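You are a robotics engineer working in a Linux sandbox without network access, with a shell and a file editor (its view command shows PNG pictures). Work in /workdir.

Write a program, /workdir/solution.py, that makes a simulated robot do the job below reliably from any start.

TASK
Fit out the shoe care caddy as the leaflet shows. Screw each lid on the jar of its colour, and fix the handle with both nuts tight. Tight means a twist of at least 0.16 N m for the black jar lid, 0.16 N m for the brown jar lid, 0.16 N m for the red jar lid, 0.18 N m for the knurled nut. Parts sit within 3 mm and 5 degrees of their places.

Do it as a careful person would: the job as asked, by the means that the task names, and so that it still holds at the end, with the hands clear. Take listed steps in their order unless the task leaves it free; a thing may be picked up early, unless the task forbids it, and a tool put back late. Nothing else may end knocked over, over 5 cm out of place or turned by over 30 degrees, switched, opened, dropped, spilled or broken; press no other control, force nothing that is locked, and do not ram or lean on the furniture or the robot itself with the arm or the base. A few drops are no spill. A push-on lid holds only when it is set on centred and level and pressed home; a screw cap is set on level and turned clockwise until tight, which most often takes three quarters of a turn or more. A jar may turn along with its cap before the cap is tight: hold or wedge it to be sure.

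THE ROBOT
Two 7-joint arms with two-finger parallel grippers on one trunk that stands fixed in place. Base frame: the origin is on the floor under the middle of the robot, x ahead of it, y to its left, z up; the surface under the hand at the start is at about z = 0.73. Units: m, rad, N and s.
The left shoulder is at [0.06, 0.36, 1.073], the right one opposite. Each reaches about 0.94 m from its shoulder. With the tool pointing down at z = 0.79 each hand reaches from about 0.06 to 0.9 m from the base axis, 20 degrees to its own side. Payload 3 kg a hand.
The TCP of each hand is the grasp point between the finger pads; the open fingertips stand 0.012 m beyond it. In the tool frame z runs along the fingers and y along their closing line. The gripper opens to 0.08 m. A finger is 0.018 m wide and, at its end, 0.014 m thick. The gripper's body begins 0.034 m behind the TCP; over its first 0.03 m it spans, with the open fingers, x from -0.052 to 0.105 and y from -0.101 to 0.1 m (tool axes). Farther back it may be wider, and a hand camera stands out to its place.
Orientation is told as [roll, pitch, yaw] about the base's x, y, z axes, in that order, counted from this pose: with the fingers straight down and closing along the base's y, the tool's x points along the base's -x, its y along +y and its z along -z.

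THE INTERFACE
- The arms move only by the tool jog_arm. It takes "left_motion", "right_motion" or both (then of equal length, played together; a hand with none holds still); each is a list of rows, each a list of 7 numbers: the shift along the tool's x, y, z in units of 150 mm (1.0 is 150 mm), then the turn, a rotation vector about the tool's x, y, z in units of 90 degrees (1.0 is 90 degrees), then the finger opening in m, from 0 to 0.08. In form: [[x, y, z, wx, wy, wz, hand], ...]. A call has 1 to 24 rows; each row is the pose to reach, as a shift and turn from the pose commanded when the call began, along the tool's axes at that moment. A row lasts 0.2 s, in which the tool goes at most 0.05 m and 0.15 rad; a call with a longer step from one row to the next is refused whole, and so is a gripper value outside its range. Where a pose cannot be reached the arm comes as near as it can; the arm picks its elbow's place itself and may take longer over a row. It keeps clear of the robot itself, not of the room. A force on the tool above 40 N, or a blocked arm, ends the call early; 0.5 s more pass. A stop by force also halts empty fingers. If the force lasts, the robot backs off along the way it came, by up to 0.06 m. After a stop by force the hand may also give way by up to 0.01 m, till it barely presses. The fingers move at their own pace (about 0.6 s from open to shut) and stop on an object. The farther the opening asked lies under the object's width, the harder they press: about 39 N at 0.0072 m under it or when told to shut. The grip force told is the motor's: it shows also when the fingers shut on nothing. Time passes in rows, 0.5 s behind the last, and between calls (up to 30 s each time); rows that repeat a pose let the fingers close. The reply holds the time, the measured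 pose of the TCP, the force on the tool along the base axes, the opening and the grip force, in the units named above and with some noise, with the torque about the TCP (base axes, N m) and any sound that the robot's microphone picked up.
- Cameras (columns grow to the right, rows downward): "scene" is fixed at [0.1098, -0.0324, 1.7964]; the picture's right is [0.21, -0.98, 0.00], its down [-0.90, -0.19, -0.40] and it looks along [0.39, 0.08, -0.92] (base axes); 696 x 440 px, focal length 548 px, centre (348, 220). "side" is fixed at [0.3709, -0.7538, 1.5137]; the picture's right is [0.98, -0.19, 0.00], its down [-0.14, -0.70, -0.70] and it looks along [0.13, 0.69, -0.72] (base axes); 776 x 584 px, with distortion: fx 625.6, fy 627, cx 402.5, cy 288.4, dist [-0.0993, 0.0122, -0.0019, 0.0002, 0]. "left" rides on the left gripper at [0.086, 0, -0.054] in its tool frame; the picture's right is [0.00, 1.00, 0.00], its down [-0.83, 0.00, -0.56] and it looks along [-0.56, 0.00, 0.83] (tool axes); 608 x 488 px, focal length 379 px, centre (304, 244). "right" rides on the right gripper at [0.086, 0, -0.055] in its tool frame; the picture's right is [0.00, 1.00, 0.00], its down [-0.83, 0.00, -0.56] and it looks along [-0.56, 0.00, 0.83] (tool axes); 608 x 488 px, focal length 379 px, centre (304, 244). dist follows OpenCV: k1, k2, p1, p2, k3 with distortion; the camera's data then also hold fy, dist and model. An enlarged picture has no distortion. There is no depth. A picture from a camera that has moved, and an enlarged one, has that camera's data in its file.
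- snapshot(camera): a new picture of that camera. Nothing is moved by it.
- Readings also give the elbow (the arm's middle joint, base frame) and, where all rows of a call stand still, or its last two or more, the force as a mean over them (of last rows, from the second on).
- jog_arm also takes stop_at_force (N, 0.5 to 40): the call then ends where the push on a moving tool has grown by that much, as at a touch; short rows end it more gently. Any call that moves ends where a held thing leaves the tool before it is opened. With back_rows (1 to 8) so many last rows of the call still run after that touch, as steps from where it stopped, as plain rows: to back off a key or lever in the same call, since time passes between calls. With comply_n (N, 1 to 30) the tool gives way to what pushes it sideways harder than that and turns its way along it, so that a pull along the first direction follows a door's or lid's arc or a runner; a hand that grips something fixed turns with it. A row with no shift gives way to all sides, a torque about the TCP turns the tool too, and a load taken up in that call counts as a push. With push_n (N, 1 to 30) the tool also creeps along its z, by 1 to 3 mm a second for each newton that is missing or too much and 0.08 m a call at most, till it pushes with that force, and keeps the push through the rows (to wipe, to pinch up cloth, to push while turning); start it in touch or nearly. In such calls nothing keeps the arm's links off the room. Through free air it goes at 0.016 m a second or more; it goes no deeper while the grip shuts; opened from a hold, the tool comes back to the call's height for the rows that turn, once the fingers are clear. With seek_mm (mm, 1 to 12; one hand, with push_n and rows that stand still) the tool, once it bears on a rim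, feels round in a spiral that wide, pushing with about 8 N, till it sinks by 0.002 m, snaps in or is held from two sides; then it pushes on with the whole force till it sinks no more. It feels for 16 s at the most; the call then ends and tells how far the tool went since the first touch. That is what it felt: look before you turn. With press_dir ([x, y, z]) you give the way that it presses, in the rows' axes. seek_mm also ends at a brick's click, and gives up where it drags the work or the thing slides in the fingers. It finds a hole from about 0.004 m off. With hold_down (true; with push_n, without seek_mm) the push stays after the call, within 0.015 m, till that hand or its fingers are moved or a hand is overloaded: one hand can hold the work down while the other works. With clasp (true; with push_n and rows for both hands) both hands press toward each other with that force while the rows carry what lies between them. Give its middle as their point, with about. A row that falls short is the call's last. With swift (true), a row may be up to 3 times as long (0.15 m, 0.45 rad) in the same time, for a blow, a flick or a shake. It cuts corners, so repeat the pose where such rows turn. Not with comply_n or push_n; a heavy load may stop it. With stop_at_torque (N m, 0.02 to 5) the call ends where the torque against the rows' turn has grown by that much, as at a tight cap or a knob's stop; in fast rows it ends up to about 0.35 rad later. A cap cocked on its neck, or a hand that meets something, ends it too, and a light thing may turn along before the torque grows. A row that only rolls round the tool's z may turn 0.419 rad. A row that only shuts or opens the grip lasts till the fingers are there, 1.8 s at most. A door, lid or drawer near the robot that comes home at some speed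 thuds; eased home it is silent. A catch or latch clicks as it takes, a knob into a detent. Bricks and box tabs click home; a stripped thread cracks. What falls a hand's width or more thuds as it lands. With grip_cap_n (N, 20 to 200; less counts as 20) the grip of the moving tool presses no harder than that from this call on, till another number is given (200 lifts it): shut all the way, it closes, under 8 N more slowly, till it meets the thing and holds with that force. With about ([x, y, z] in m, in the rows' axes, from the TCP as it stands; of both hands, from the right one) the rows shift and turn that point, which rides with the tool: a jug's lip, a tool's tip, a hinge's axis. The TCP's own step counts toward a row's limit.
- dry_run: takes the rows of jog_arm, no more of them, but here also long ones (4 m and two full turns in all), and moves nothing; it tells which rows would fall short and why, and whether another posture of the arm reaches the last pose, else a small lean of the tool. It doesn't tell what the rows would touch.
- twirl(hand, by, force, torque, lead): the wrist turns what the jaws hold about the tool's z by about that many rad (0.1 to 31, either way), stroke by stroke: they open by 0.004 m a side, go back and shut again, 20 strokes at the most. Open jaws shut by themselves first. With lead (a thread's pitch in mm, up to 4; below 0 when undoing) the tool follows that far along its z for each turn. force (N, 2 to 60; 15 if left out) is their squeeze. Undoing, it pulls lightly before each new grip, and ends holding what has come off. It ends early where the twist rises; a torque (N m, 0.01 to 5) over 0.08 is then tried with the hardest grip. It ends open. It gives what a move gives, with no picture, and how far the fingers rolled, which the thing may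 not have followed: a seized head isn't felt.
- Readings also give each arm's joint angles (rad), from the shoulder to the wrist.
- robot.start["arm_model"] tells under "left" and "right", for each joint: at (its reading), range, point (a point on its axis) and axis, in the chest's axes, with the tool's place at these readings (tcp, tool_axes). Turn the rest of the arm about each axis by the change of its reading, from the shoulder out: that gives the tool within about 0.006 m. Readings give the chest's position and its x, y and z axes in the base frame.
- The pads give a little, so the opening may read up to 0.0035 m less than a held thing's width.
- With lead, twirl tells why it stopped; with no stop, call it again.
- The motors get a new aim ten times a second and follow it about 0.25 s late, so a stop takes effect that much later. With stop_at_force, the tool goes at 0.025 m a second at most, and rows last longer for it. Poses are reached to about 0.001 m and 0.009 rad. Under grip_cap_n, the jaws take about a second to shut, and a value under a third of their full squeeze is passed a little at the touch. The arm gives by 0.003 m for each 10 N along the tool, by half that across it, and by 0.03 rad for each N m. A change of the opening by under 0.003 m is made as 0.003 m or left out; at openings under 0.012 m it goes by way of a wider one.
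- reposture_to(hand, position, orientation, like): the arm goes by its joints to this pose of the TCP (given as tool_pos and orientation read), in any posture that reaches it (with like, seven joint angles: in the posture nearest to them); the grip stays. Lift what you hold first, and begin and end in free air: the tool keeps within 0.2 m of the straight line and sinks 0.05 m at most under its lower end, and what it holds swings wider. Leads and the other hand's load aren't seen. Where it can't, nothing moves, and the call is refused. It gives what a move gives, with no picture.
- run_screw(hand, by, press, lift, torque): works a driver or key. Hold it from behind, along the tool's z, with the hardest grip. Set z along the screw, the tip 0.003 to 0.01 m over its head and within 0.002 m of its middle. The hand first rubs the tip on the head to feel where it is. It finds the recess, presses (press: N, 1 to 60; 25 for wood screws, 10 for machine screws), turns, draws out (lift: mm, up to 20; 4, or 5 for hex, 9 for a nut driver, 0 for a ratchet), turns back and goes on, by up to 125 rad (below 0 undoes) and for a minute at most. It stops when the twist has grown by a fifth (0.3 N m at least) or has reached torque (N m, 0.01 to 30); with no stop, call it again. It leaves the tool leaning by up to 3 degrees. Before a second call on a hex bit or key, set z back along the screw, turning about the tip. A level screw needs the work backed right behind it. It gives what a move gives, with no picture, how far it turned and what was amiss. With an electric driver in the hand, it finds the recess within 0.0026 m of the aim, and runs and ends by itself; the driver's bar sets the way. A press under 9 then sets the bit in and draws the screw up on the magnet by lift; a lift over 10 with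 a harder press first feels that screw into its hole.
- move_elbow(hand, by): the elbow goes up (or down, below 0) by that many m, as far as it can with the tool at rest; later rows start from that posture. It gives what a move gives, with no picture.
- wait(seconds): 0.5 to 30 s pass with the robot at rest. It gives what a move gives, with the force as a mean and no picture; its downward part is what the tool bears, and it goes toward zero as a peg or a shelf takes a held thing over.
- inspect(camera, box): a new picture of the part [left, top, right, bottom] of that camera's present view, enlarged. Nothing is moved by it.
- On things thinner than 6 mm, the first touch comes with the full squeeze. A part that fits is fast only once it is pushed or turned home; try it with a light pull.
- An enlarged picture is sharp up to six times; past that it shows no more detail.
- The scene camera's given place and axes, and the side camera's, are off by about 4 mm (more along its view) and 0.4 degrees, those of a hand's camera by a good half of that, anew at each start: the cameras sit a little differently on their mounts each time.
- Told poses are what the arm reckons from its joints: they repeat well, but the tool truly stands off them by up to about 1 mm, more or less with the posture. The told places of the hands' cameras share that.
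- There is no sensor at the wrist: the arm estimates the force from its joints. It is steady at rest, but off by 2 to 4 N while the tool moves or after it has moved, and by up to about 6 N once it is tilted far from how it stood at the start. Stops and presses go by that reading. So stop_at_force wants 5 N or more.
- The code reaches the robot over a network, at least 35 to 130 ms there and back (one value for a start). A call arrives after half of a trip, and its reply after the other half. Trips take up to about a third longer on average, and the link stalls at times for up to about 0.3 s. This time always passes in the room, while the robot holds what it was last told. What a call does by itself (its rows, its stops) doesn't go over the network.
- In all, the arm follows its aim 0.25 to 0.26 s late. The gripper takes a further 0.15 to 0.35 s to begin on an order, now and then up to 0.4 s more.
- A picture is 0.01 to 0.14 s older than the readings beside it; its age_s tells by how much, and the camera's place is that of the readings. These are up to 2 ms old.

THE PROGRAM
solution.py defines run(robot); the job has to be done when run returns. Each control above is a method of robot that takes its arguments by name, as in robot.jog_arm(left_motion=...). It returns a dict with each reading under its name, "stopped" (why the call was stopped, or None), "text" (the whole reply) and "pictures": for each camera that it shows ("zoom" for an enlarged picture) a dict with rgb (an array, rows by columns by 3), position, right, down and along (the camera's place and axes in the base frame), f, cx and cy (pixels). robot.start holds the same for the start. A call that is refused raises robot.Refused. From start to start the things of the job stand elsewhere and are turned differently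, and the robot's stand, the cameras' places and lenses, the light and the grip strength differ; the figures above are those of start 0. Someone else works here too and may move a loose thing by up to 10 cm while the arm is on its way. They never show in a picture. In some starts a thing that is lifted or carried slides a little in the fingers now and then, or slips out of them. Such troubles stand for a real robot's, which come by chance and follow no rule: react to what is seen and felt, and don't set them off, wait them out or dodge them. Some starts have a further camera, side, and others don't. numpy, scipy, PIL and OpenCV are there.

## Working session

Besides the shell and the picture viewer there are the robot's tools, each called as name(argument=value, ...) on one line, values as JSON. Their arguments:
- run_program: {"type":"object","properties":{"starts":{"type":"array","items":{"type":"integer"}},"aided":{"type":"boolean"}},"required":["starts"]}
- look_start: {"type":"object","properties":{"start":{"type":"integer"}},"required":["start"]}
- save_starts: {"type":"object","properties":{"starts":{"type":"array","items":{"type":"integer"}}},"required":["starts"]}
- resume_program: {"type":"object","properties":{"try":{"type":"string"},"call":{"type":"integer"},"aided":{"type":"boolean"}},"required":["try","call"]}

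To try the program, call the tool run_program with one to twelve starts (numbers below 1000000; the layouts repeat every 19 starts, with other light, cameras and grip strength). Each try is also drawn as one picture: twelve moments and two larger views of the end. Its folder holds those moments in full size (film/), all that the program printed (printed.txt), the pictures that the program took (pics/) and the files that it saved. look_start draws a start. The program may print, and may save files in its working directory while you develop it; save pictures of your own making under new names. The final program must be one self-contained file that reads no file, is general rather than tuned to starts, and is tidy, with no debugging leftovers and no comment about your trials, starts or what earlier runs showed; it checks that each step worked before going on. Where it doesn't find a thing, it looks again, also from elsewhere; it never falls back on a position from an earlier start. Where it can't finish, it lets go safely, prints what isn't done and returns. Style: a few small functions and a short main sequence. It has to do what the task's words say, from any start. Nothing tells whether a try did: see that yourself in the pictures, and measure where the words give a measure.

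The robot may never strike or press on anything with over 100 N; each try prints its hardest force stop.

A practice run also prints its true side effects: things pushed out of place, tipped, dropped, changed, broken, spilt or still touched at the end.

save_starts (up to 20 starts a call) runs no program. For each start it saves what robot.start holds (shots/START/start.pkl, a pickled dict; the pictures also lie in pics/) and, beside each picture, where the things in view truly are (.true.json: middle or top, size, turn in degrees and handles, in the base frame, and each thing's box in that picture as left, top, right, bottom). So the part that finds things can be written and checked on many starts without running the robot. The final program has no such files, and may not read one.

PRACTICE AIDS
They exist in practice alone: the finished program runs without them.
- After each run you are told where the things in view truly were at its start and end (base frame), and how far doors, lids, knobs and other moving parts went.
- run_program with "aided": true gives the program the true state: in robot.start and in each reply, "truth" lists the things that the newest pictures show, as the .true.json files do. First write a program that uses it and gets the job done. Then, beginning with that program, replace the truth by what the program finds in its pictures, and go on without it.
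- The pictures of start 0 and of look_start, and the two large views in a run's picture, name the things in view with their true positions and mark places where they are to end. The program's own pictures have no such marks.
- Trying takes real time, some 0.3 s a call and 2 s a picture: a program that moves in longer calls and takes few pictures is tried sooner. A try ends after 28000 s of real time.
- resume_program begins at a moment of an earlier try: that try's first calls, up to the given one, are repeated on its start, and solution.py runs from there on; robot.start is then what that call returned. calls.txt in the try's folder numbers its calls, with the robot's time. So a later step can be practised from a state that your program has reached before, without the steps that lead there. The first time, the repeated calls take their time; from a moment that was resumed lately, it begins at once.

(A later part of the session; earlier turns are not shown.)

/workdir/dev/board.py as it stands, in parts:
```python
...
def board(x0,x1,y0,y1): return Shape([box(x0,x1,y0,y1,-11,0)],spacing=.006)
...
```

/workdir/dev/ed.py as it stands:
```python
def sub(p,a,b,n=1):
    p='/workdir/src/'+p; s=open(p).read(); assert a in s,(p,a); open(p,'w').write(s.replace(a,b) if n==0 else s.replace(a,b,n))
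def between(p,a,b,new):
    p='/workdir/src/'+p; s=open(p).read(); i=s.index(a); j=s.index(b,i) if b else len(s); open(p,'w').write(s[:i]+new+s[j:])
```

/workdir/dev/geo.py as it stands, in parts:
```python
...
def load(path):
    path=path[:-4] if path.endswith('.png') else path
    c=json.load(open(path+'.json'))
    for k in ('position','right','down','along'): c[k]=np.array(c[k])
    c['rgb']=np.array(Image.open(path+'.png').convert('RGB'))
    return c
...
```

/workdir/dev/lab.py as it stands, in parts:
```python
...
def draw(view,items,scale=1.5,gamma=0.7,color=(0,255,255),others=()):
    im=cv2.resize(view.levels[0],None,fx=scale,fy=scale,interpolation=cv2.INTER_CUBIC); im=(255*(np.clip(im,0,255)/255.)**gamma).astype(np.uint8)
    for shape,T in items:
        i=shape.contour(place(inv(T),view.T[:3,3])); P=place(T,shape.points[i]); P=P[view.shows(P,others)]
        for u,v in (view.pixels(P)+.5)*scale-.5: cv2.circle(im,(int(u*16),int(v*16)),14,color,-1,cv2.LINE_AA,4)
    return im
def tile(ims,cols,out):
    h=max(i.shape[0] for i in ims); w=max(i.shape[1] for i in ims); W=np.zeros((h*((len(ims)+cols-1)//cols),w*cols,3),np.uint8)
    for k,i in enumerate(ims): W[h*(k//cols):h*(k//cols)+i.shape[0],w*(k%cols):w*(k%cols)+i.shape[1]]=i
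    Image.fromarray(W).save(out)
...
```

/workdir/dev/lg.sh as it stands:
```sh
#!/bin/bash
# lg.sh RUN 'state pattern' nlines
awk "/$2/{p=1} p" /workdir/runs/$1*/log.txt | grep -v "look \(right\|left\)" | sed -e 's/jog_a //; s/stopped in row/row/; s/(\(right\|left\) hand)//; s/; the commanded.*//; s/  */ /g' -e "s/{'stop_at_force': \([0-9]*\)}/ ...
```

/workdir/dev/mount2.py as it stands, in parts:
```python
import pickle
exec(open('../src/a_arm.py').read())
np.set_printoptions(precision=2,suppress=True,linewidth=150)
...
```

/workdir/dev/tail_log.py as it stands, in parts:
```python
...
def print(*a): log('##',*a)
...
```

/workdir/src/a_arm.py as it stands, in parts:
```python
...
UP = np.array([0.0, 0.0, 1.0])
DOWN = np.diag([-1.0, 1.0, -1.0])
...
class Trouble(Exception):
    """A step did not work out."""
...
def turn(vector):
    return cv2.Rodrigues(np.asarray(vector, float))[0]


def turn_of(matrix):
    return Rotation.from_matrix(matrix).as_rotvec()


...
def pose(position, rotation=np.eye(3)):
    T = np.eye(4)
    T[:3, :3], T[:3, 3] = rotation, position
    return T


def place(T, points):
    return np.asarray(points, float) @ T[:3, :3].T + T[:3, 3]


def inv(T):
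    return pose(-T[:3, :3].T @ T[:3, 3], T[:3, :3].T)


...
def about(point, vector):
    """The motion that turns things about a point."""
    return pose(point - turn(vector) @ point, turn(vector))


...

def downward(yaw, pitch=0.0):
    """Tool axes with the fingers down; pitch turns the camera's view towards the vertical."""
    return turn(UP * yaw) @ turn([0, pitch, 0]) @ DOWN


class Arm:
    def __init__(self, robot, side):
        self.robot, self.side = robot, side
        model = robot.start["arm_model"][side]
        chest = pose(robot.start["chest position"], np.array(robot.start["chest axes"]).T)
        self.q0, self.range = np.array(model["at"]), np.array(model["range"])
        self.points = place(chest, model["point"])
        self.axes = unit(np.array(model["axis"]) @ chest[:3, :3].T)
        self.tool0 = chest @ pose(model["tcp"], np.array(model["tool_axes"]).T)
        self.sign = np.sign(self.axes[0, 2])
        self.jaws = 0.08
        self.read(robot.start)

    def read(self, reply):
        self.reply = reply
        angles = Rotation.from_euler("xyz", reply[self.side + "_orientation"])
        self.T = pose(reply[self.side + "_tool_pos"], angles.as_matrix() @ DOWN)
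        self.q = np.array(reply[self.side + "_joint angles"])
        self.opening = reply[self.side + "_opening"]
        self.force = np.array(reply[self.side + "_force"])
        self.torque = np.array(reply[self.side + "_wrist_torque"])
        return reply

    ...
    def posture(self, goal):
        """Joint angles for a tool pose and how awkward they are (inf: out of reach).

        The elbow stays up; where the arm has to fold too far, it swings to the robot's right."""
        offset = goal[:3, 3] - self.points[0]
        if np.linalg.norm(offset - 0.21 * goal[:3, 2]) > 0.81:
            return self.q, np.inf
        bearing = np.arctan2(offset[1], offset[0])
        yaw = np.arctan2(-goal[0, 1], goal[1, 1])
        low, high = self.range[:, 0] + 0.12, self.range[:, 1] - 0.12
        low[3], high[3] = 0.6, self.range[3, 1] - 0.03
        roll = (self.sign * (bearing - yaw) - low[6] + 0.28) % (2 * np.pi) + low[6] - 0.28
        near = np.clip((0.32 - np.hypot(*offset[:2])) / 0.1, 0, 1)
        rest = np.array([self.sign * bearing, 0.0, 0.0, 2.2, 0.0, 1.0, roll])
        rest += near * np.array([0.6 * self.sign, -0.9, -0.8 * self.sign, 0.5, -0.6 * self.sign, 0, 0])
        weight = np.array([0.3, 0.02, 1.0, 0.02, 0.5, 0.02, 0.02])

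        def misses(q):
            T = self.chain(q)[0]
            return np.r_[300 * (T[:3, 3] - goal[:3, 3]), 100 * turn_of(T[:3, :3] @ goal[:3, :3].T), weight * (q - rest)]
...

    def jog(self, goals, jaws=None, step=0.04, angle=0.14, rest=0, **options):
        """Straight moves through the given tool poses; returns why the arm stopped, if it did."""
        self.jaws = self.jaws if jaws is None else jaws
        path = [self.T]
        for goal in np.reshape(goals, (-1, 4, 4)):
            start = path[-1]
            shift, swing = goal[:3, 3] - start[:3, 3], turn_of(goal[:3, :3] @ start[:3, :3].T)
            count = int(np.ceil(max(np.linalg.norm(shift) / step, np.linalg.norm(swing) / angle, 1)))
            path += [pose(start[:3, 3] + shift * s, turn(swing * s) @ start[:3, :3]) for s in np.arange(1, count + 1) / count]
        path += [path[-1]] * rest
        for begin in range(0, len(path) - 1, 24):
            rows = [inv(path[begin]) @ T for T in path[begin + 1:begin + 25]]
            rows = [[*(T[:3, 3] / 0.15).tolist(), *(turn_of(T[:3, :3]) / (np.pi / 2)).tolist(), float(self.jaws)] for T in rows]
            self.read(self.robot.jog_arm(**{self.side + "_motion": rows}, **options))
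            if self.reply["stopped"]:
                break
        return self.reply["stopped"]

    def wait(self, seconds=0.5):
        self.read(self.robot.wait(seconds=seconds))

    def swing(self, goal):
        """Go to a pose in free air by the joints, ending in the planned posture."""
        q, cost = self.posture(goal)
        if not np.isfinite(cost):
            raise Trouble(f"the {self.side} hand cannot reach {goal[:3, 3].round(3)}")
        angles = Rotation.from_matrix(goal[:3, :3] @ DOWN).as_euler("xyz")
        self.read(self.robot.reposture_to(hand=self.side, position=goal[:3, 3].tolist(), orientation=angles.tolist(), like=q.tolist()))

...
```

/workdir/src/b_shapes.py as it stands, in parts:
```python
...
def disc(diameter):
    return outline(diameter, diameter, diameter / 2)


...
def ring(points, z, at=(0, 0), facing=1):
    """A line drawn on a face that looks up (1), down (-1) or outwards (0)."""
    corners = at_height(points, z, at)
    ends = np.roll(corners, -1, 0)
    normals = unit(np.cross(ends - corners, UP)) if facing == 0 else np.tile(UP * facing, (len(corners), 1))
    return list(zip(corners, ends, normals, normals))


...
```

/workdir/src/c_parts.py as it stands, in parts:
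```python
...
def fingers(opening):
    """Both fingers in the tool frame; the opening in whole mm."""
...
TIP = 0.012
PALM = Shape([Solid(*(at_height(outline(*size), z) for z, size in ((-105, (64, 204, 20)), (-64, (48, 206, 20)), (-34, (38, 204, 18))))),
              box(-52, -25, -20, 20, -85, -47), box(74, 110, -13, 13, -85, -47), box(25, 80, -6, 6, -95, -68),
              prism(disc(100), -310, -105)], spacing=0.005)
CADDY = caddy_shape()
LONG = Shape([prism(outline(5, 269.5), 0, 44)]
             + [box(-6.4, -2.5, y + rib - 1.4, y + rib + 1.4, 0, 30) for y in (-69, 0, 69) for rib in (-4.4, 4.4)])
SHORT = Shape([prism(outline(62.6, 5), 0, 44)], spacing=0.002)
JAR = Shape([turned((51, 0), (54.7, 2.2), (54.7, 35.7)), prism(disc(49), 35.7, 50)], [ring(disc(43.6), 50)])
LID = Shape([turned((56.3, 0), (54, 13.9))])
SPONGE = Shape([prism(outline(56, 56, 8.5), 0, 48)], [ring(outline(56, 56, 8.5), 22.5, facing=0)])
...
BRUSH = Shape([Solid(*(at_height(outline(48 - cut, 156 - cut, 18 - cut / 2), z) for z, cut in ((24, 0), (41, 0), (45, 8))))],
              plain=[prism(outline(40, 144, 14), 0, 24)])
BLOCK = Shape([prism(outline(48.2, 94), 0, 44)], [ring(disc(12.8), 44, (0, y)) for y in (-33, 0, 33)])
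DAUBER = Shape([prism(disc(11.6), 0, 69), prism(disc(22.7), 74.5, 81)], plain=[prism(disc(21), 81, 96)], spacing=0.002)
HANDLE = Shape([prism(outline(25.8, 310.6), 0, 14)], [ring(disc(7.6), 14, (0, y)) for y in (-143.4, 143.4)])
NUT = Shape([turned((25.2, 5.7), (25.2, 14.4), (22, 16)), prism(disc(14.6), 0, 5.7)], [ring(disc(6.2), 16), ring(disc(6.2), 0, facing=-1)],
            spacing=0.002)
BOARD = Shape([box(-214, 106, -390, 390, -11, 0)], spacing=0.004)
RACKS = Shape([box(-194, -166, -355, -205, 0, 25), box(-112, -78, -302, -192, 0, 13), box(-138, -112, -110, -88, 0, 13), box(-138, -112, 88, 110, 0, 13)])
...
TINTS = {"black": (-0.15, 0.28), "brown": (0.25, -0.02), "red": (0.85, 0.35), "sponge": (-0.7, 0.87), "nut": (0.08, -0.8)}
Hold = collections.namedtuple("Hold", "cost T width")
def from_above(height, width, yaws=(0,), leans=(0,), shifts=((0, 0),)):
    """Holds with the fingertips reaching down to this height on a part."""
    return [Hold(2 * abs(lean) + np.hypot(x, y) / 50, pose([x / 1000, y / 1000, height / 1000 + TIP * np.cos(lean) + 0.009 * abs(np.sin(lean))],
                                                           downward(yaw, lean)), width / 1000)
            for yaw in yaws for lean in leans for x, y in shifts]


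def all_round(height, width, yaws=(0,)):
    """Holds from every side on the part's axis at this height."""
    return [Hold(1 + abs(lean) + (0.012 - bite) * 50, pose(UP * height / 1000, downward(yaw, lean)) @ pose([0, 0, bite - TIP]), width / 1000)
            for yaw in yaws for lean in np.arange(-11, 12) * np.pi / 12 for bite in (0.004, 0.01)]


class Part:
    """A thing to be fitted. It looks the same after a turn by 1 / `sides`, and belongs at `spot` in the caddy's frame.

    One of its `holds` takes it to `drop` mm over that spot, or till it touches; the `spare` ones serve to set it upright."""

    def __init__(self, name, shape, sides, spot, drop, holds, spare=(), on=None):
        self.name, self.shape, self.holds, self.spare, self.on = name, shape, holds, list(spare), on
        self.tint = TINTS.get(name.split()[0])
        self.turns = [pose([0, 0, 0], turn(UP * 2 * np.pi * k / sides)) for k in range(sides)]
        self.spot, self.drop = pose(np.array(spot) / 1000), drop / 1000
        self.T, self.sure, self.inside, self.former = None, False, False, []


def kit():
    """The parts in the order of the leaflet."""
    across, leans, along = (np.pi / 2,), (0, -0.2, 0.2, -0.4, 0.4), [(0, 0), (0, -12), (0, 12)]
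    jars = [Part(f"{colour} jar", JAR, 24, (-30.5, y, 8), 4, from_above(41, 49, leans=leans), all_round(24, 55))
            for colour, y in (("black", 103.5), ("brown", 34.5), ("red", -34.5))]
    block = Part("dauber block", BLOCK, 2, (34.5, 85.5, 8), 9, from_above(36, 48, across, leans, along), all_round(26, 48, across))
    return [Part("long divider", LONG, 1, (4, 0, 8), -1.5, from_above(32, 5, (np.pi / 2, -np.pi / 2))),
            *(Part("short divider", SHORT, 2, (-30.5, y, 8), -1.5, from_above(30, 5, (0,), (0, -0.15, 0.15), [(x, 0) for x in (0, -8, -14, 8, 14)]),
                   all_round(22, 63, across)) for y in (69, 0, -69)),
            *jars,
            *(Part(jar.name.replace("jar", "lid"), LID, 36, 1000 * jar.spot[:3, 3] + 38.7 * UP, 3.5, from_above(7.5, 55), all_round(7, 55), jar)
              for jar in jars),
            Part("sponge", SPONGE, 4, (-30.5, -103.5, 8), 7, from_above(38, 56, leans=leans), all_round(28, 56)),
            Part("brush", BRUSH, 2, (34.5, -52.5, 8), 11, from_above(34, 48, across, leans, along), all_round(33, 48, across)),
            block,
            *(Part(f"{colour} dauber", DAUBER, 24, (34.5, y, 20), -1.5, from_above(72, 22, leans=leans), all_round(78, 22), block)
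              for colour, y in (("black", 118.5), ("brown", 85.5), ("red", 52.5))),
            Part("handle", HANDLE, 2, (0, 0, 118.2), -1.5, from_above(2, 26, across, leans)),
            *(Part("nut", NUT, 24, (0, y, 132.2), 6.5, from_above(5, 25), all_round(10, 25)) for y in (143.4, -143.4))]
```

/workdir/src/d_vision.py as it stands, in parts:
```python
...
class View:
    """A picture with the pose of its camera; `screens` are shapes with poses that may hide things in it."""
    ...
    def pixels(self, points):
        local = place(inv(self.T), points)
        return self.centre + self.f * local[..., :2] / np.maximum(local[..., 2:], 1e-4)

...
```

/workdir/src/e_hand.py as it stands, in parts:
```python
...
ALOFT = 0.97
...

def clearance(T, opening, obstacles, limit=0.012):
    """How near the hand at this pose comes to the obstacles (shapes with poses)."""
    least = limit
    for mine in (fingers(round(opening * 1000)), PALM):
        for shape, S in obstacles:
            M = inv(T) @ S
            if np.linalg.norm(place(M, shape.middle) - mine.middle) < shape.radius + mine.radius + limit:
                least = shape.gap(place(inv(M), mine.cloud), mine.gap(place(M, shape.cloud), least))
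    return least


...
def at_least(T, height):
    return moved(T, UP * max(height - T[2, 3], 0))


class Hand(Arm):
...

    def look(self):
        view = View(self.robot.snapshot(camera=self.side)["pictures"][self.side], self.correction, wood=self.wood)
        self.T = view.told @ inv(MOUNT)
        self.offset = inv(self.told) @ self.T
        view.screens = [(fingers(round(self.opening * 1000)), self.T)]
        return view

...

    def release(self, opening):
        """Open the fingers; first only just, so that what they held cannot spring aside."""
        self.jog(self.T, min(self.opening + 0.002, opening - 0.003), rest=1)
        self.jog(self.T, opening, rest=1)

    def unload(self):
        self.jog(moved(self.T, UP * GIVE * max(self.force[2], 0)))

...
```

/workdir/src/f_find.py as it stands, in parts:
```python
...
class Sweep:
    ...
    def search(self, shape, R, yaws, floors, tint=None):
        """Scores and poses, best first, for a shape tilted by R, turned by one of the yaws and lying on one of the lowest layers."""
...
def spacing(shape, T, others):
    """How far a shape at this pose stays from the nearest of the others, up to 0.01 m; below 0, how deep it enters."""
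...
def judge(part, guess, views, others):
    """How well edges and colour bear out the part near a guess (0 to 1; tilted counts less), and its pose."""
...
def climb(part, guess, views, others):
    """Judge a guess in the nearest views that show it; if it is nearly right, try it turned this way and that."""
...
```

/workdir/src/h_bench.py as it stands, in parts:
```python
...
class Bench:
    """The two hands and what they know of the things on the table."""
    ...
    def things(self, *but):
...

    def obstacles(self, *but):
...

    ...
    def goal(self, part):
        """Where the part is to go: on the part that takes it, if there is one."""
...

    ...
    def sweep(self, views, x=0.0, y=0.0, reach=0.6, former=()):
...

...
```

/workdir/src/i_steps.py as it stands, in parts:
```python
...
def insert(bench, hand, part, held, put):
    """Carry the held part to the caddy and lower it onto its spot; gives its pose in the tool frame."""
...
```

```bash
cd /workdir; dev/lg.sh 028_start43 'STATE.*brown jar' 200 170 | grep -v "repos\| 950\.\| 949\." | head -48; grep -B14 -A3 "brown dauber is not" runs/028_start43/log.txt | cut -c1-150
```

```text
STATE 231 brown jar
== brown jar left direct=True cost=1.5 hold=0.00 take [ 13. 360. 53. -0. 8. 1451.] put [-30. 35. 65. -1. -0. 782.] 1s
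 #232 l t=333 [487.4 151.6 969. ] [ 0.01 -0.05 -1.57] F [-1 0 1] op=63.2 
 #234 l t=338 [533.1 398.6 912.7] [0.01 0.01 1.46] F [-1 -1 1] op=63.2 
 #236 l t=340 [531.7 399.1 852.9] [0. 0. 1.45] F [0 0 2] op=63.2 
 fit JAR n=2 r=6 share=0.89 [-0. 0.1 0.1 -0.6 -0.1 -1.7]
 fit JAR n=2 r=6 share=0.86 [ -0.1 1. -0.3 12.2 3.4 -52.5]
 #238 l t=341 [530.7 398.9 818.9] [-0. 0. 1.45] F [0 1 1] op=63.2 
 #239 l t=343 [530.1 399.3 793.1] [-0. 0. 1.45] F [-1 1 2] op=63.2 sf8 
 #240 l t=344 [530. 399.3 793.1] [-0. 0. 1.45] F [-1 1 2] op=47.6 
 fit JAR n=1 r=2 share=0.90 [ 0. 0.4 -0.2 -0.5 -0.5 0. ]
 fit JAR n=1 r=6 share=0.90 [ 0. 0.5 -0.3 -2.5 -0.8 0.2]
 #242 l t=346 [542.2 304.1 856.7] [ 0. -0.01 1.26] F [-2 0 2] op=37.4 row 6 : the held thing left the tool
 #243 l t=350 [529.8 399.1 856.7] [-0. 0. 1.45] F [ 0 -1 1] op=0.0 
## the brown jar did not get there: None
 #244 l t=351 [529.9 399. 856.7] [-0. 0. 1.45] F [ 0 -1 1] op=8.2 
 #245 l t=353 [529.6 399.5 969.4] [-0. 0. 1.45] F [-2 0 1] op=8.2 
 fit JAR n=5 r=5 share=0.45 [ -2.1 0.2 0.6 2.8 -84.1 -0.4]
 locate brown jar ways=1 0.87 [ 14. 314. 25.] [0. 0.01 1. ] 1s
== brown jar left direct=True cost=1.5 hold=0.00 take [ 15. 314. 53. -2. 7. 1342.] put [-30. 35. 65. -1. -0. 782.] 1s
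 #261 l t=373 [545.1 394. 969.4] [-0.01 0.1 -2.4 ] F [-1 0 2] op=62.4 
 #263 l t=380 [534.6 354.9 913.5] [0.01 0.01 1.35] F [-1 1 1] op=62.4 
 #265 l t=381 [533.9 354. 853.6] [-0. 0.01 1.35] F [0 1 1] op=62.4 
 fit JAR n=2 r=6 share=0.89 [ 0.3 -0. -0. -0. 0.2 12.9]
 fit JAR n=2 r=6 share=0.87 [ 0.2 0.5 0. 11.8 3. -63.2]
 #267 l t=383 [533.5 352.9 819.6] [ 0. -0. 1.35] F [0 1 1] op=62.4 
 #268 l t=386 [533.6 353.5 792.6] [ 0. -0. 1.36] F [0 0 2] op=62.4 sf8 
 #269 l t=387 [533.9 353.5 792.8] [0. 0. 1.36] F [0 1 2] op=47.6 
 fit JAR n=1 r=2 share=0.90 [-0. -0.2 0. -2.7 3.3 0. ]
 fit JAR n=1 r=6 share=0.91 [ 0. -0.1 0. -6.5 4.3 0.5]
 #271 l t=392 [488.6 74.4 867.5] [-0. 0. 0.79] F [1 1 1] op=47.6 
 #273 l t=393 [487.1 74.9 852.2] [ 0. -0. 0.78] F [1 0 0] op=47.6 
 fit JAR n=1 r=2 share=0.91 [ 0.1 0. -0. -1.3 1.4 -0. ]
 fit JAR n=1 r=6 share=0.91 [ 0.1 0. -0. -2.3 1.8 -0.1]
 fit CADDY n=2 r=2 share=0.90 [ 0.2 -0.3 -0.8 0.2 -0.1 0.5]
 #275 l t=394 [487.5 73.9 850.3] [-0.01 -0.01 0.78] F [0 1 0] op=47.6 
 #276 l t=396 [487.3 75.3 842.9] [-0. -0. 0.79] F [0 0 0] op=47.6 
 #277 l t=396 [487.5 74.3 842.4] [-0. -0. 0.79] F [0 1 0] op=47.6 
 #278 l t=398 [487.6 74.3 842.5] [-0. -0. 0.79] F [0 1 1] op=47.6 
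 #279 l t=400 [488.1 74.9 805.4] [-0. -0.01 0.78] F [0 0 3] op=47.6 sf10 row 9 : TOUCH
 #280 l t=402 [488.2 75.1 805.3] [-0. -0.01 0.78] F [0 0 2] op=49.5 
 #281 l t=403 [488.2 75.1 805.3] [-0. -0.01 0.78] F [0 0 2] op=55.8 
 #282 l t=404 [487.9 75.1 855.4] [-0. -0.01 0.78] F [0 0 1] op=55.8 
 #284 l t=406 [487.1 74.9 925.4] [-0. -0.01 0.78] F [0 0 2] op=55.8 
 fit CADDY n=2 r=2 share=0.90 [ 0.1 -0.2 0. 0. 0.4 -0.4]
 fit JAR n=2 r=6 share=0.89 [-0.1 0.2 -0. -0.3 0.5 -7.5]
 fit JAR n=2 r=6 share=0.90 [-0.2 0.2 -0.1 -0.6 3.6 11.1]
## brown jar: 0.9 mm and 0.0 degrees off its place
 #3867 look left
 #3868 jog_a l t=4716 [ 341.  -239.   859.8] [-0.    0.1   0.35] F [0 1 0] op=22.2  
 #3869 look left
   fit DAUBER n=2 r=2 share=0.81 [ 0.8 -0.1 -0.2  1.8  4.4  0.2]
   fit DAUBER n=2 r=6 share=0.88 [ 3.  -0.2  2.1  3.8 56.8  0.3]
 #3870 jog_a l t=4718 [ 341.5 -238.7  849.7] [-0.    0.1   0.35] F [-1  1  1] op=22.2 {'stop_at_force': 10} stopped in row 4 (left hand): the force on
 #3871 jog_a l t=4719 [ 341.4 -238.7  849.6] [-0.    0.1   0.35] F [-1  1  1] op=24.2  
 #3872 jog_a l t=4721 [ 341.4 -238.7  849.7] [-0.    0.1   0.35] F [-1  1  1] op=29.3  
 #3873 jog_a l t=4722 [ 345.7 -236.7  899.5] [-0.    0.1   0.35] F [-2  0  2] op=29.3  
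 #3874 look left
 #3875 jog_a l t=4724 [ 352.  -234.3  968.9] [-0.    0.1   0.35] F [1 1 0] op=29.3  
 #3876 look left
   fit DAUBER n=2 r=6 share=0.38 [-1.4 -0.4  0.  -0.2 -0.   5.5]
   fit DAUBER n=2 r=6 share=0.39 [  4.8   2.4   1.7  -6.7 -19.1  -4.6]
## the brown dauber is not where it should be
 #3877 jog_a l t=4725 [ 352.2 -234.5  969.4] [-0.    0.1   0.35] F [1 2 0] op=80.0  
 #3878 repos l t=4728 [ 419.7  340.5 1250.2] [ 0. -0. -0.] F [0 0 0] op=80.0  
 #3879 jog_a l t=4729 [ 418.7  340.1 1249.5] [ 0. -0.  0.] F [0 0 1] op=80.0  
```

```bash
cd /workdir; cat >> dev/lab.py <<'EOF'
def unpack(d,board):
    v=View.__new__(View); v.told,v.T,v.f,v.centre,v.wood=d['told'],d['T'],d['f'],d['centre'],d['wood']
    im=cv2.imdecode(d['jpg'],1).astype(np.float32); v.levels=[im]; v.size=np.array(im.shape[1::-1]); v.news=np.ones(im.shape[:2],np.float32)
    v.screens=[(fingers(abs(d['op'])),d['fing']),(RACKS,board)]; return v
class FakeRobot:
    def __init__(s,model):
        s.start=pickle.load(open('/workdir/shots/0/start.pkl','rb')); s.start['arm_model']=model
def state(run,n):
    d=glob.glob(f'/workdir/runs/{run}*')[0]; st=pickle.load(open(f'{d}/st/{n}.pkl','rb')); b=Bench(FakeRobot(st['model']))
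    b.board,b.caddy=st['board'],st['caddy']
    for p,x in zip(b.parts,st['parts']): p.T,p.sure,p.inside=x
    return b
def viewsets(run,board):
    d=glob.glob(f'/workdir/runs/{run}*')[0]; out={}
    for f in sorted(glob.glob(d+'/st/views_*.pkl'),key=lambda f:int(f.split('_')[-1][:-4])):
        at,vs=pickle.load(open(f,'rb')); out[int(f.split('_')[-1][:-4])]=(at,[unpack(v,board) for v in vs])
    return out
EOF
cat > /tmp/t.py <<'EOF'
import sys; sys.path.insert(0,'/workdir/dev')
from lab import *
import lab
b=state('028_start44',70); V=viewsets('028_start44',b.board); print(list(V))
vs=[v for k in V if k<=70 for v in V[k][1]]; p=b.parts[3]; p.T=None
sw=b.sweep(vs); others=b.things(p)
g=sw.search(SHORT,np.eye(3),np.linspace(0,np.pi,16,endpoint=False),3)
for s,T in g[:25]: print(round(s,2),(place(inv(b.board)@T,SHORT.middle)*1000).round(),T[:2,0].round(2),round(spacing(SHORT,T,others)*1000,1))
T=b.board@pose([-.0945,-.290,0]); print(judge(p,T,vs,others)[0],climb(p,T,vs,others)[0])
near=sorted(vs,key=lambda v:np.linalg.norm(v.T[:3,3]-T[:3,3]))[:6]
ims=[]
for v in near:
    im=draw(v,[(SHORT,T)],3,others=others); u,w=(v.pixels(place(T,SHORT.middle))*3).astype(int); im=np.pad(im,((200,200),(200,200),(0,0))); u,w=np.clip(u,0,1824),np.clip(w,0,1464); ims.append(im[w:w+400,u:u+400])
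tile(ims,3,'/tmp/p.png')
EOF
python3 /tmp/t.py; grep -B3 "left the tool" runs/023*/log.txt runs/025_start40/log.txt runs/028*43/log.txt | grep -v "fit\|look" | cut -c1-150
```

```text
[22, 37, 55, 70, 166]
0.66 [-123.  -12.   22.] [0. 1.] -10.0
0.66 [-123.   12.   22.] [0. 1.] -10.0
0.65 [-123.  -24.   22.] [0. 1.] -10.0
0.65 [-123.   36.   22.] [0. 1.] -10.0
0.64 [-123.  -78.   22.] [0. 1.] -10.0
0.58 [ 69. -81.  17.] [0. 1.] -10.0
0.58 [  69. -102.   16.] [0. 1.] -10.0
0.57 [-66. 102.  17.] [0. 1.] -10.0
0.57 [ -96. -207.   22.] [1. 0.] -10.0
0.56 [-66.  30.  11.] [0. 1.] -10.0
0.56 [ -95. -249.   22.] [1. 0.] -10.0
0.56 [246. 124.  22.] [0. 1.] 10.0
0.56 [ -66. -102.   16.] [0. 1.] -10.0
0.56 [ 63. -12.  22.] [0. 1.] -10.0
0.55 [-66.  15.  11.] [0. 1.] -10.0
0.55 [236. 424.  23.] [0.38 0.92] 10.0
0.55 [-66.  -6.  11.] [0. 1.] -10.0
0.55 [-159.    6.   11.] [0. 1.] 8.4
0.55 [ -26. -375.   22.] [1. 0.] -4.4
0.55 [-159.   27.   11.] [0. 1.] 8.4
0.55 [72. 75. 11.] [0. 1.] -2.0
0.55 [63. 78. 22.] [0. 1.] -10.0
0.55 [-66. -30.  11.] [0. 1.] -10.0
0.54 [-159.  -15.   11.] [0. 1.] 8.4
0.54 [-159.   48.   11.] [0. 1.] 8.3
0.7993147789218071 0.8079012129415423
runs/023_start30/log.txt- #133 jog_a r t=206 [ 425.4 -305.8  942. ] [-0.    0.01 -3.13] F [2 0 0] op=4.3  
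runs/023_start30/log.txt: #134 jog_a r t=207 [ 452.1 -258.4  941.6] [-0.   -0.    2.45] F [ 0 -1 -1] op=0.0  stopped in row 7 (right hand): the held t
runs/023_start30/log.txt:## the short divider did not get there: stopped in row 7 (right hand): the held thing left the tool; the commanded pose is no
--
runs/025_start40/log.txt: #123 jog_a r t=191 [463.  -41.1 882.9] [ 0.   -0.    3.14] F [1 0 0] op=0.0  stopped in row 10 (right hand): the held thing 
runs/025_start40/log.txt:## the short divider did not get there: stopped in row 10 (right hand): the held thing left the tool; the commanded pose is n
--
runs/028_start43/log.txt: #242 jog_a l t=346 [542.2 304.1 856.7] [ 0.   -0.01  1.26] F [-2  0  2] op=37.4  stopped in row 6 (left hand): the held thin
--
runs/028_start43/log.txt: #296 jog_a l t=425 [444.9 330.8 856.3] [-0.01 -0.    3.03] F [-1  0  1] op=0.0  stopped in row 5 (left hand): the held thing
runs/028_start43/log.txt:## the red jar did not get there: stopped in row 5 (left hand): the held thing left the tool; the commanded pose is now the m
```

View /tmp/p.png

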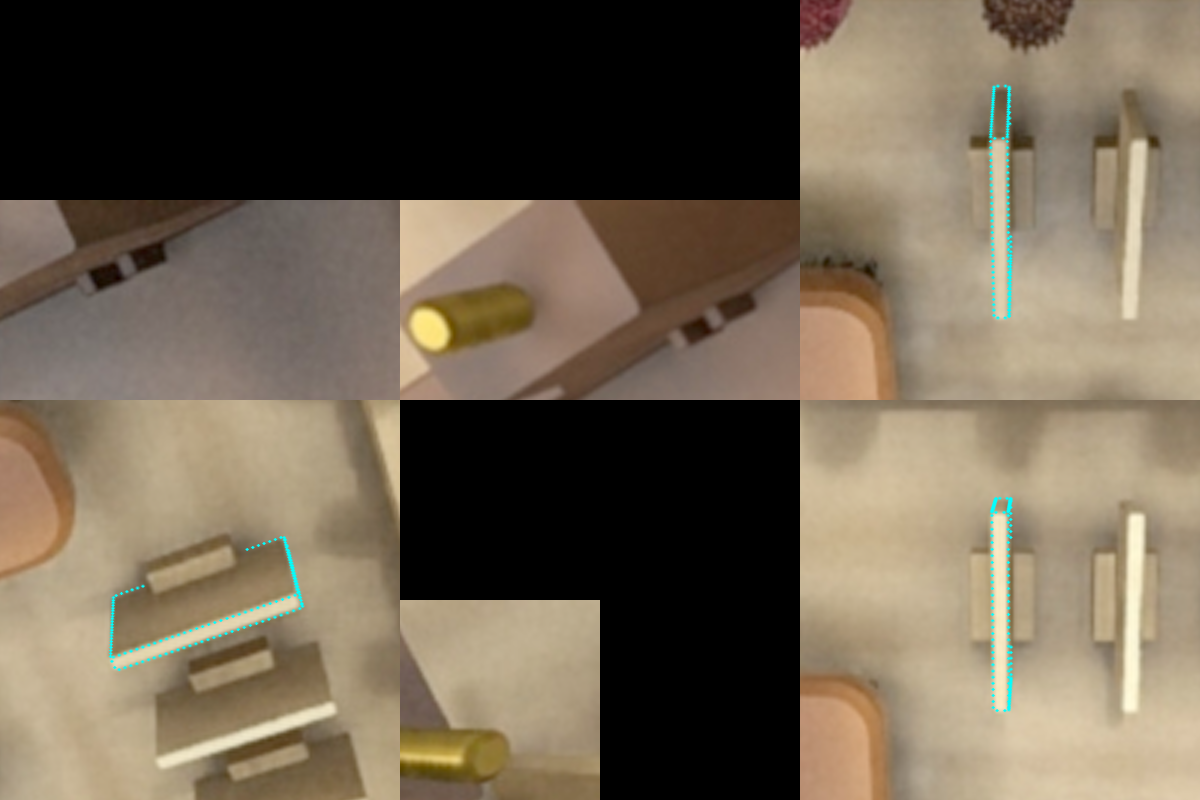

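```bash
cd /workdir; cp -r src /tmp/src_028; cat > /tmp/e3.py <<'EOF'
import sys; sys.path.insert(0,'/workdir/dev')
from ed import *
# ---- arm
between('a_arm.py','    def jog(','    def wait(','''    def jog(self, goals, jaws=None, step=0.04, angle=0.14, rest=0, exact=False, **options):
        """Straight moves through tool poses, with one opening or one for each; returns why the arm stopped, if it did.

        The moves count from where the tool is; if `exact`, from where it was told to be, which differs under load."""
        goals = np.reshape(goals, (-1, 4, 4))
        path = [(self.aim if exact else self.T, self.jaws)]
        for goal, self.jaws in zip(goals, np.broadcast_to(self.jaws if jaws is None else jaws, len(goals)).tolist()):
            start = path[-1][0]
            shift, swing = goal[:3, 3] - start[:3, 3], turn_of(goal[:3, :3] @ start[:3, :3].T)
            count = int(np.ceil(max(np.linalg.norm(shift) / step, np.linalg.norm(swing) / angle, 1)))
            path += [(pose(start[:3, 3] + shift * s, turn(swing * s) @ start[:3, :3]), self.jaws) for s in np.arange(1, count + 1) / count]
        path += [path[-1]] * rest
        aim = self.aim @ inv(path[0][0]) @ path[-1][0]
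        for begin in range(0, len(path) - 1, 24):
            rows = [(inv(path[begin][0]) @ T, opening) for T, opening in path[begin + 1:begin + 25]]
            rows = [[*(T[:3, 3] / 0.15).tolist(), *(turn_of(T[:3, :3]) / (np.pi / 2)).tolist(), opening] for T, opening in rows]
            if self.read(self.robot.jog_arm(**{self.side + "_motion": rows}, **options))["stopped"]:
                return self.reply["stopped"]
        self.aim = pose(aim[:3, 3], turn(turn_of(aim[:3, :3])))
        return None

''')
between('a_arm.py','    def wait(','    def swing(','')
sub('a_arm.py','        self.T = pose(reply[self.side + "_tool_pos"], angles.as_matrix() @ DOWN)\n','        self.told = pose(reply[self.side + "_tool_pos"], angles.as_matrix() @ DOWN)\n        self.T = self.aim = self.told @ self.offset\n')
sub('a_arm.py','        self.jaws = 0.08\n','        self.jaws, self.offset = 0.08, np.eye(4)\n')
sub('a_arm.py','        self.torque = np.array(reply[self.side + "_wrist_torque"])\n','')
sub('a_arm.py','def downward(','def heading(T):\n    """The yaw of a tool pose."""\n    return np.arctan2(-T[0, 1], T[1, 1])\n\n\ndef downward(')
sub('a_arm.py','        yaw = np.arctan2(-goal[0, 1], goal[1, 1])\n','')
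sub('a_arm.py','(bearing - yaw)','(bearing - heading(goal))')
# ---- hand
between('e_hand.py','    def __init__(self, robot, side):','    def look(','''    def __init__(self, robot, side):
        super().__init__(robot, side)
        self.correction, self.wood, self.shunned = np.eye(4), (0, 0), []

    def travel(self, goal, jaws=None):
        """Take the empty hand up, across and down to a pose."""
        if self.T[2, 3] < ALOFT - 0.03 or jaws is not None:
            self.jog(at_least(self.T, ALOFT), jaws)
        try:
            self.swing(at_least(goal, ALOFT))
        except self.robot.Refused:
            self.swing(pose([0.52, self.points[0, 1] / 3, 1.05], DOWN))
            self.swing(at_least(goal, ALOFT))
        if self.reply["stopped"] or self.jog(goal, rest=1):
            raise Trouble(f"the {self.side} arm was stopped on its way: {self.reply['stopped']}")

''')
sub('e_hand.py','def clearance(','''def body(T, opening):
    """A hand as an obstacle."""
    return [(fingers(round(opening * 1000)), T), (PALM, T)]


def clearance(''')
sub('e_hand.py','for mine in (fingers(round(opening * 1000)), PALM):','for mine, _ in body(T, opening):')
sub('e_hand.py','view.screens = [(fingers(round(self.opening * 1000)), self.T)]','view.screens = body(self.T, self.opening)[:1]')
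between('e_hand.py','    def release(','    def unload(','''    def release(self, opening):
        """Open the fingers; first only just, so that what they held cannot spring aside."""
        ajar = self.opening + 0.002
        self.jog([self.T] * 3, [ajar, ajar, min(max(opening, ajar + 0.003), 0.08)], rest=1)

''')
# ---- parts
between('c_parts.py','def all_round(','class Part','''def all_round(axis, width, *centres):
    """Holds from every side that close along the part's x, y or z axis (0, 1, 2) on one of these points."""
    frames = [turn(np.cross([0, 1, 0], np.eye(3)[axis]) * np.pi / 2) @ downward(yaw, lean)
              for yaw in (0, np.pi) for lean in np.arange(24) * np.pi / 12]
    return [Hold(1 + 0.004 * np.hypot(*centre[:2]) + 0.05 * (10 - bite), pose(np.array(centre) / 1000, R) @ pose([0, 0, bite / 1000 - TIP]), width / 1000)
            for centre in centres for R in frames for bite in (1.5, 5, 10)]


''')
between('c_parts.py','    """A thing to be fitted.',None,'''    """A thing to be fitted. It looks the same after a turn by 1 / `sides`, and belongs at `spot` in the caddy's frame.

    One of its `holds` takes it to `drop` mm over that spot, or till it touches; the `spare` ones serve when it lies badly.
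    It counts as in place within `slack` mm."""

    def __init__(self, name, shape, sides, spot, drop, slack, holds, spare, on=None):
        self.name, self.shape, self.sides, self.holds, self.spare, self.on = name, shape, sides, holds, spare, on
        self.tint = TINTS.get(name.split()[0])
        self.turns = [pose([0, 0, 0], turn(UP * 2 * np.pi * k / sides)) for k in range(sides)]
        if shape in (SHORT, HANDLE):
            self.turns += [about(shape.middle, [np.pi, 0, 0]) @ S for S in self.turns]
        self.spot, self.drop, self.slack = pose(np.array(spot) / 1000), drop / 1000, slack / 1000
        self.T, self.sure, self.inside, self.former = None, False, False, []


def kit():
    """The parts in the order of the leaflet."""
    across, leans, along = (np.pi / 2,), (0, -0.2, 0.2, -0.4, 0.4), [(0, 0), (0, -12), (0, 12)]

    def bar(width, height, z, *ys):
        return all_round(0, width, *((0, y, z) for y in ys)) + all_round(2, height, *((0, y, height / 2) for y in ys))

    jars = [Part(f"{colour} jar", JAR, 24, (-30.5, y, 8), 4, 5, from_above(41, 49, leans=leans), all_round(1, 55, (0, 0, 12), (0, 0, 27)))
            for colour, y in (("black", 103.5), ("brown", 34.5), ("red", -34.5))]
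    block = Part("dauber block", BLOCK, 2, (34.5, 85.5, 8), 9, 1.5, from_above(36, 48, across, leans, along), bar(48, 44, 22, 0, 25))
    return [Part("long divider", LONG, 1, (4, 0, 8), -1.5, 2.5, from_above(32, 5, (np.pi / 2, -np.pi / 2)),
                 bar(5, 44, 8, -100, -35, 35, 100) + bar(5, 44, 38, 0) + all_round(0, 5, *((0, y, 36) for y in (-100, -35, 35, 100)))),
            *(Part("short divider", SHORT, 2, (-30.5, y, 8), -1.5, 2.5,
                   from_above(30, 5, (0,), (0, -0.15, 0.15), [(x, 0) for x in (0, -8, -14, 8, 14)]),
                   all_round(0, 63, (0, 0, 10), (0, 0, 22)) + all_round(2, 44, (0, 0, 22), (20, 0, 22))
                   + all_round(1, 5, (0, 0, 8), (22, 0, 8), (22, 0, 22))) for y in (69, 0, -69)),
            *jars,
            *(Part(jar.name.replace("jar", "lid"), LID, 36, 1000 * jar.spot[:3, 3] + 38.7 * UP, 3.5, 1.8, from_above(7.5, 55),
                   all_round(1, 55, (0, 0, 7)) + all_round(2, 14, (22, 0, 7)), jar) for jar in jars),
            Part("sponge", SPONGE, 4, (-30.5, -103.5, 8), 7, 1.8, from_above(38, 56, leans=leans), all_round(1, 56, (0, 0, 16), (0, 0, 32))),
            Part("brush", BRUSH, 2, (34.5, -52.5, 8), 11, 1.8, from_above(34, 48, across, leans, along), bar(48, 45, 33, 0, 40)),
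            block,
            *(Part(f"{colour} dauber", DAUBER, 24, (34.5, y, 20), -1.5, 3.5, from_above(72, 22, leans=leans),
                   all_round(1, 22, (0, 0, 78)) + all_round(1, 12, (0, 0, 25), (0, 0, 55)), block)
              for colour, y in (("black", 118.5), ("brown", 85.5), ("red", 52.5))),
            Part("handle", HANDLE, 2, (0, 0, 118.2), -1.5, 3, from_above(2, 26, across, leans), bar(26, 14, 7, 0, 60)),
            *(Part("nut", NUT, 24, (0, y, 132.2), 6.5, 3, from_above(5, 25), all_round(1, 25, (0, 0, 10)) + all_round(2, 16, (0, 0, 8)))
              for y in (143.4, -143.4))]
''')
sub('c_parts.py','[ring(disc(7.6), 14, (0, y)) for y in (-143.4, 143.4)]','[ring(disc(7.6), 7 + 7 * up, (0, y), up) for y in (-143.4, 143.4) for up in (-1, 1)]')
EOF
python3 /tmp/e3.py; python3 - <<'EOF'
import sys; sys.path.insert(0,'/workdir/dev')
from lab import *
t=time.time(); ps=kit(); print(time.time()-t,[(p.name,len(p.spare),len(p.turns)) for p in ps])
for ax in range(3): print(all_round(ax,5,(0,0,0))[0].T[:3,1])
b=state('028_start44',148); T=b.board@pose([-.03,-.05,.05],DOWN); obs=b.obstacles()
t=time.time(); [clearance(T,.06,obs,.001) for _ in range(50)]; print((time.time()-t)/50)
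T=b.board@pose([-.12,-.15,.03],DOWN)
t=time.time(); [clearance(T,.06,obs,.001) for _ in range(50)]; print((time.time()-t)/50)
t=time.time(); [b.right.posture(T) for _ in range(20)]; print((time.time()-t)/20, len(CADDY.cloud),len(BOARD.cloud),len(PALM.cloud),len(fingers(60).cloud), b.right.range)
EOF
```

```text
0.15550494194030762 [('long divider', 2016, 1), ('short divider', 1008, 4), ('short divider', 1008, 4), ('short divider', 1008, 4), ('black jar', 288, 24), ('brown jar', 288, 24), ('red jar', 288, 24), ('black lid', 288, 36), ('brown lid', 288, 36), ('red lid', 288, 36), ('sponge', 288, 4), ('brush', 576, 2), ('dauber block', 576, 2), ('black dauber', 432, 24), ('brown dauber', 432, 24), ('red dauber', 432, 24), ('handle', 576, 4), ('nut', 288, 24), ('nut', 288, 24)]
[1. 0. 0.]
[0. 1. 0.]
[0. 0. 1.]
0.0028240156173706056
0.002088327407836914
0.004096996784210205 2038 1118 3214 216 [[-2.8623  2.8623]
 [-1.7279  1.7279]
 [-2.8623  2.8623]
 [ 0.1047  3.0369]
 [-2.8623  2.8623]
 [-0.576   3.1241]
 [-3.6477  2.0769]]
```

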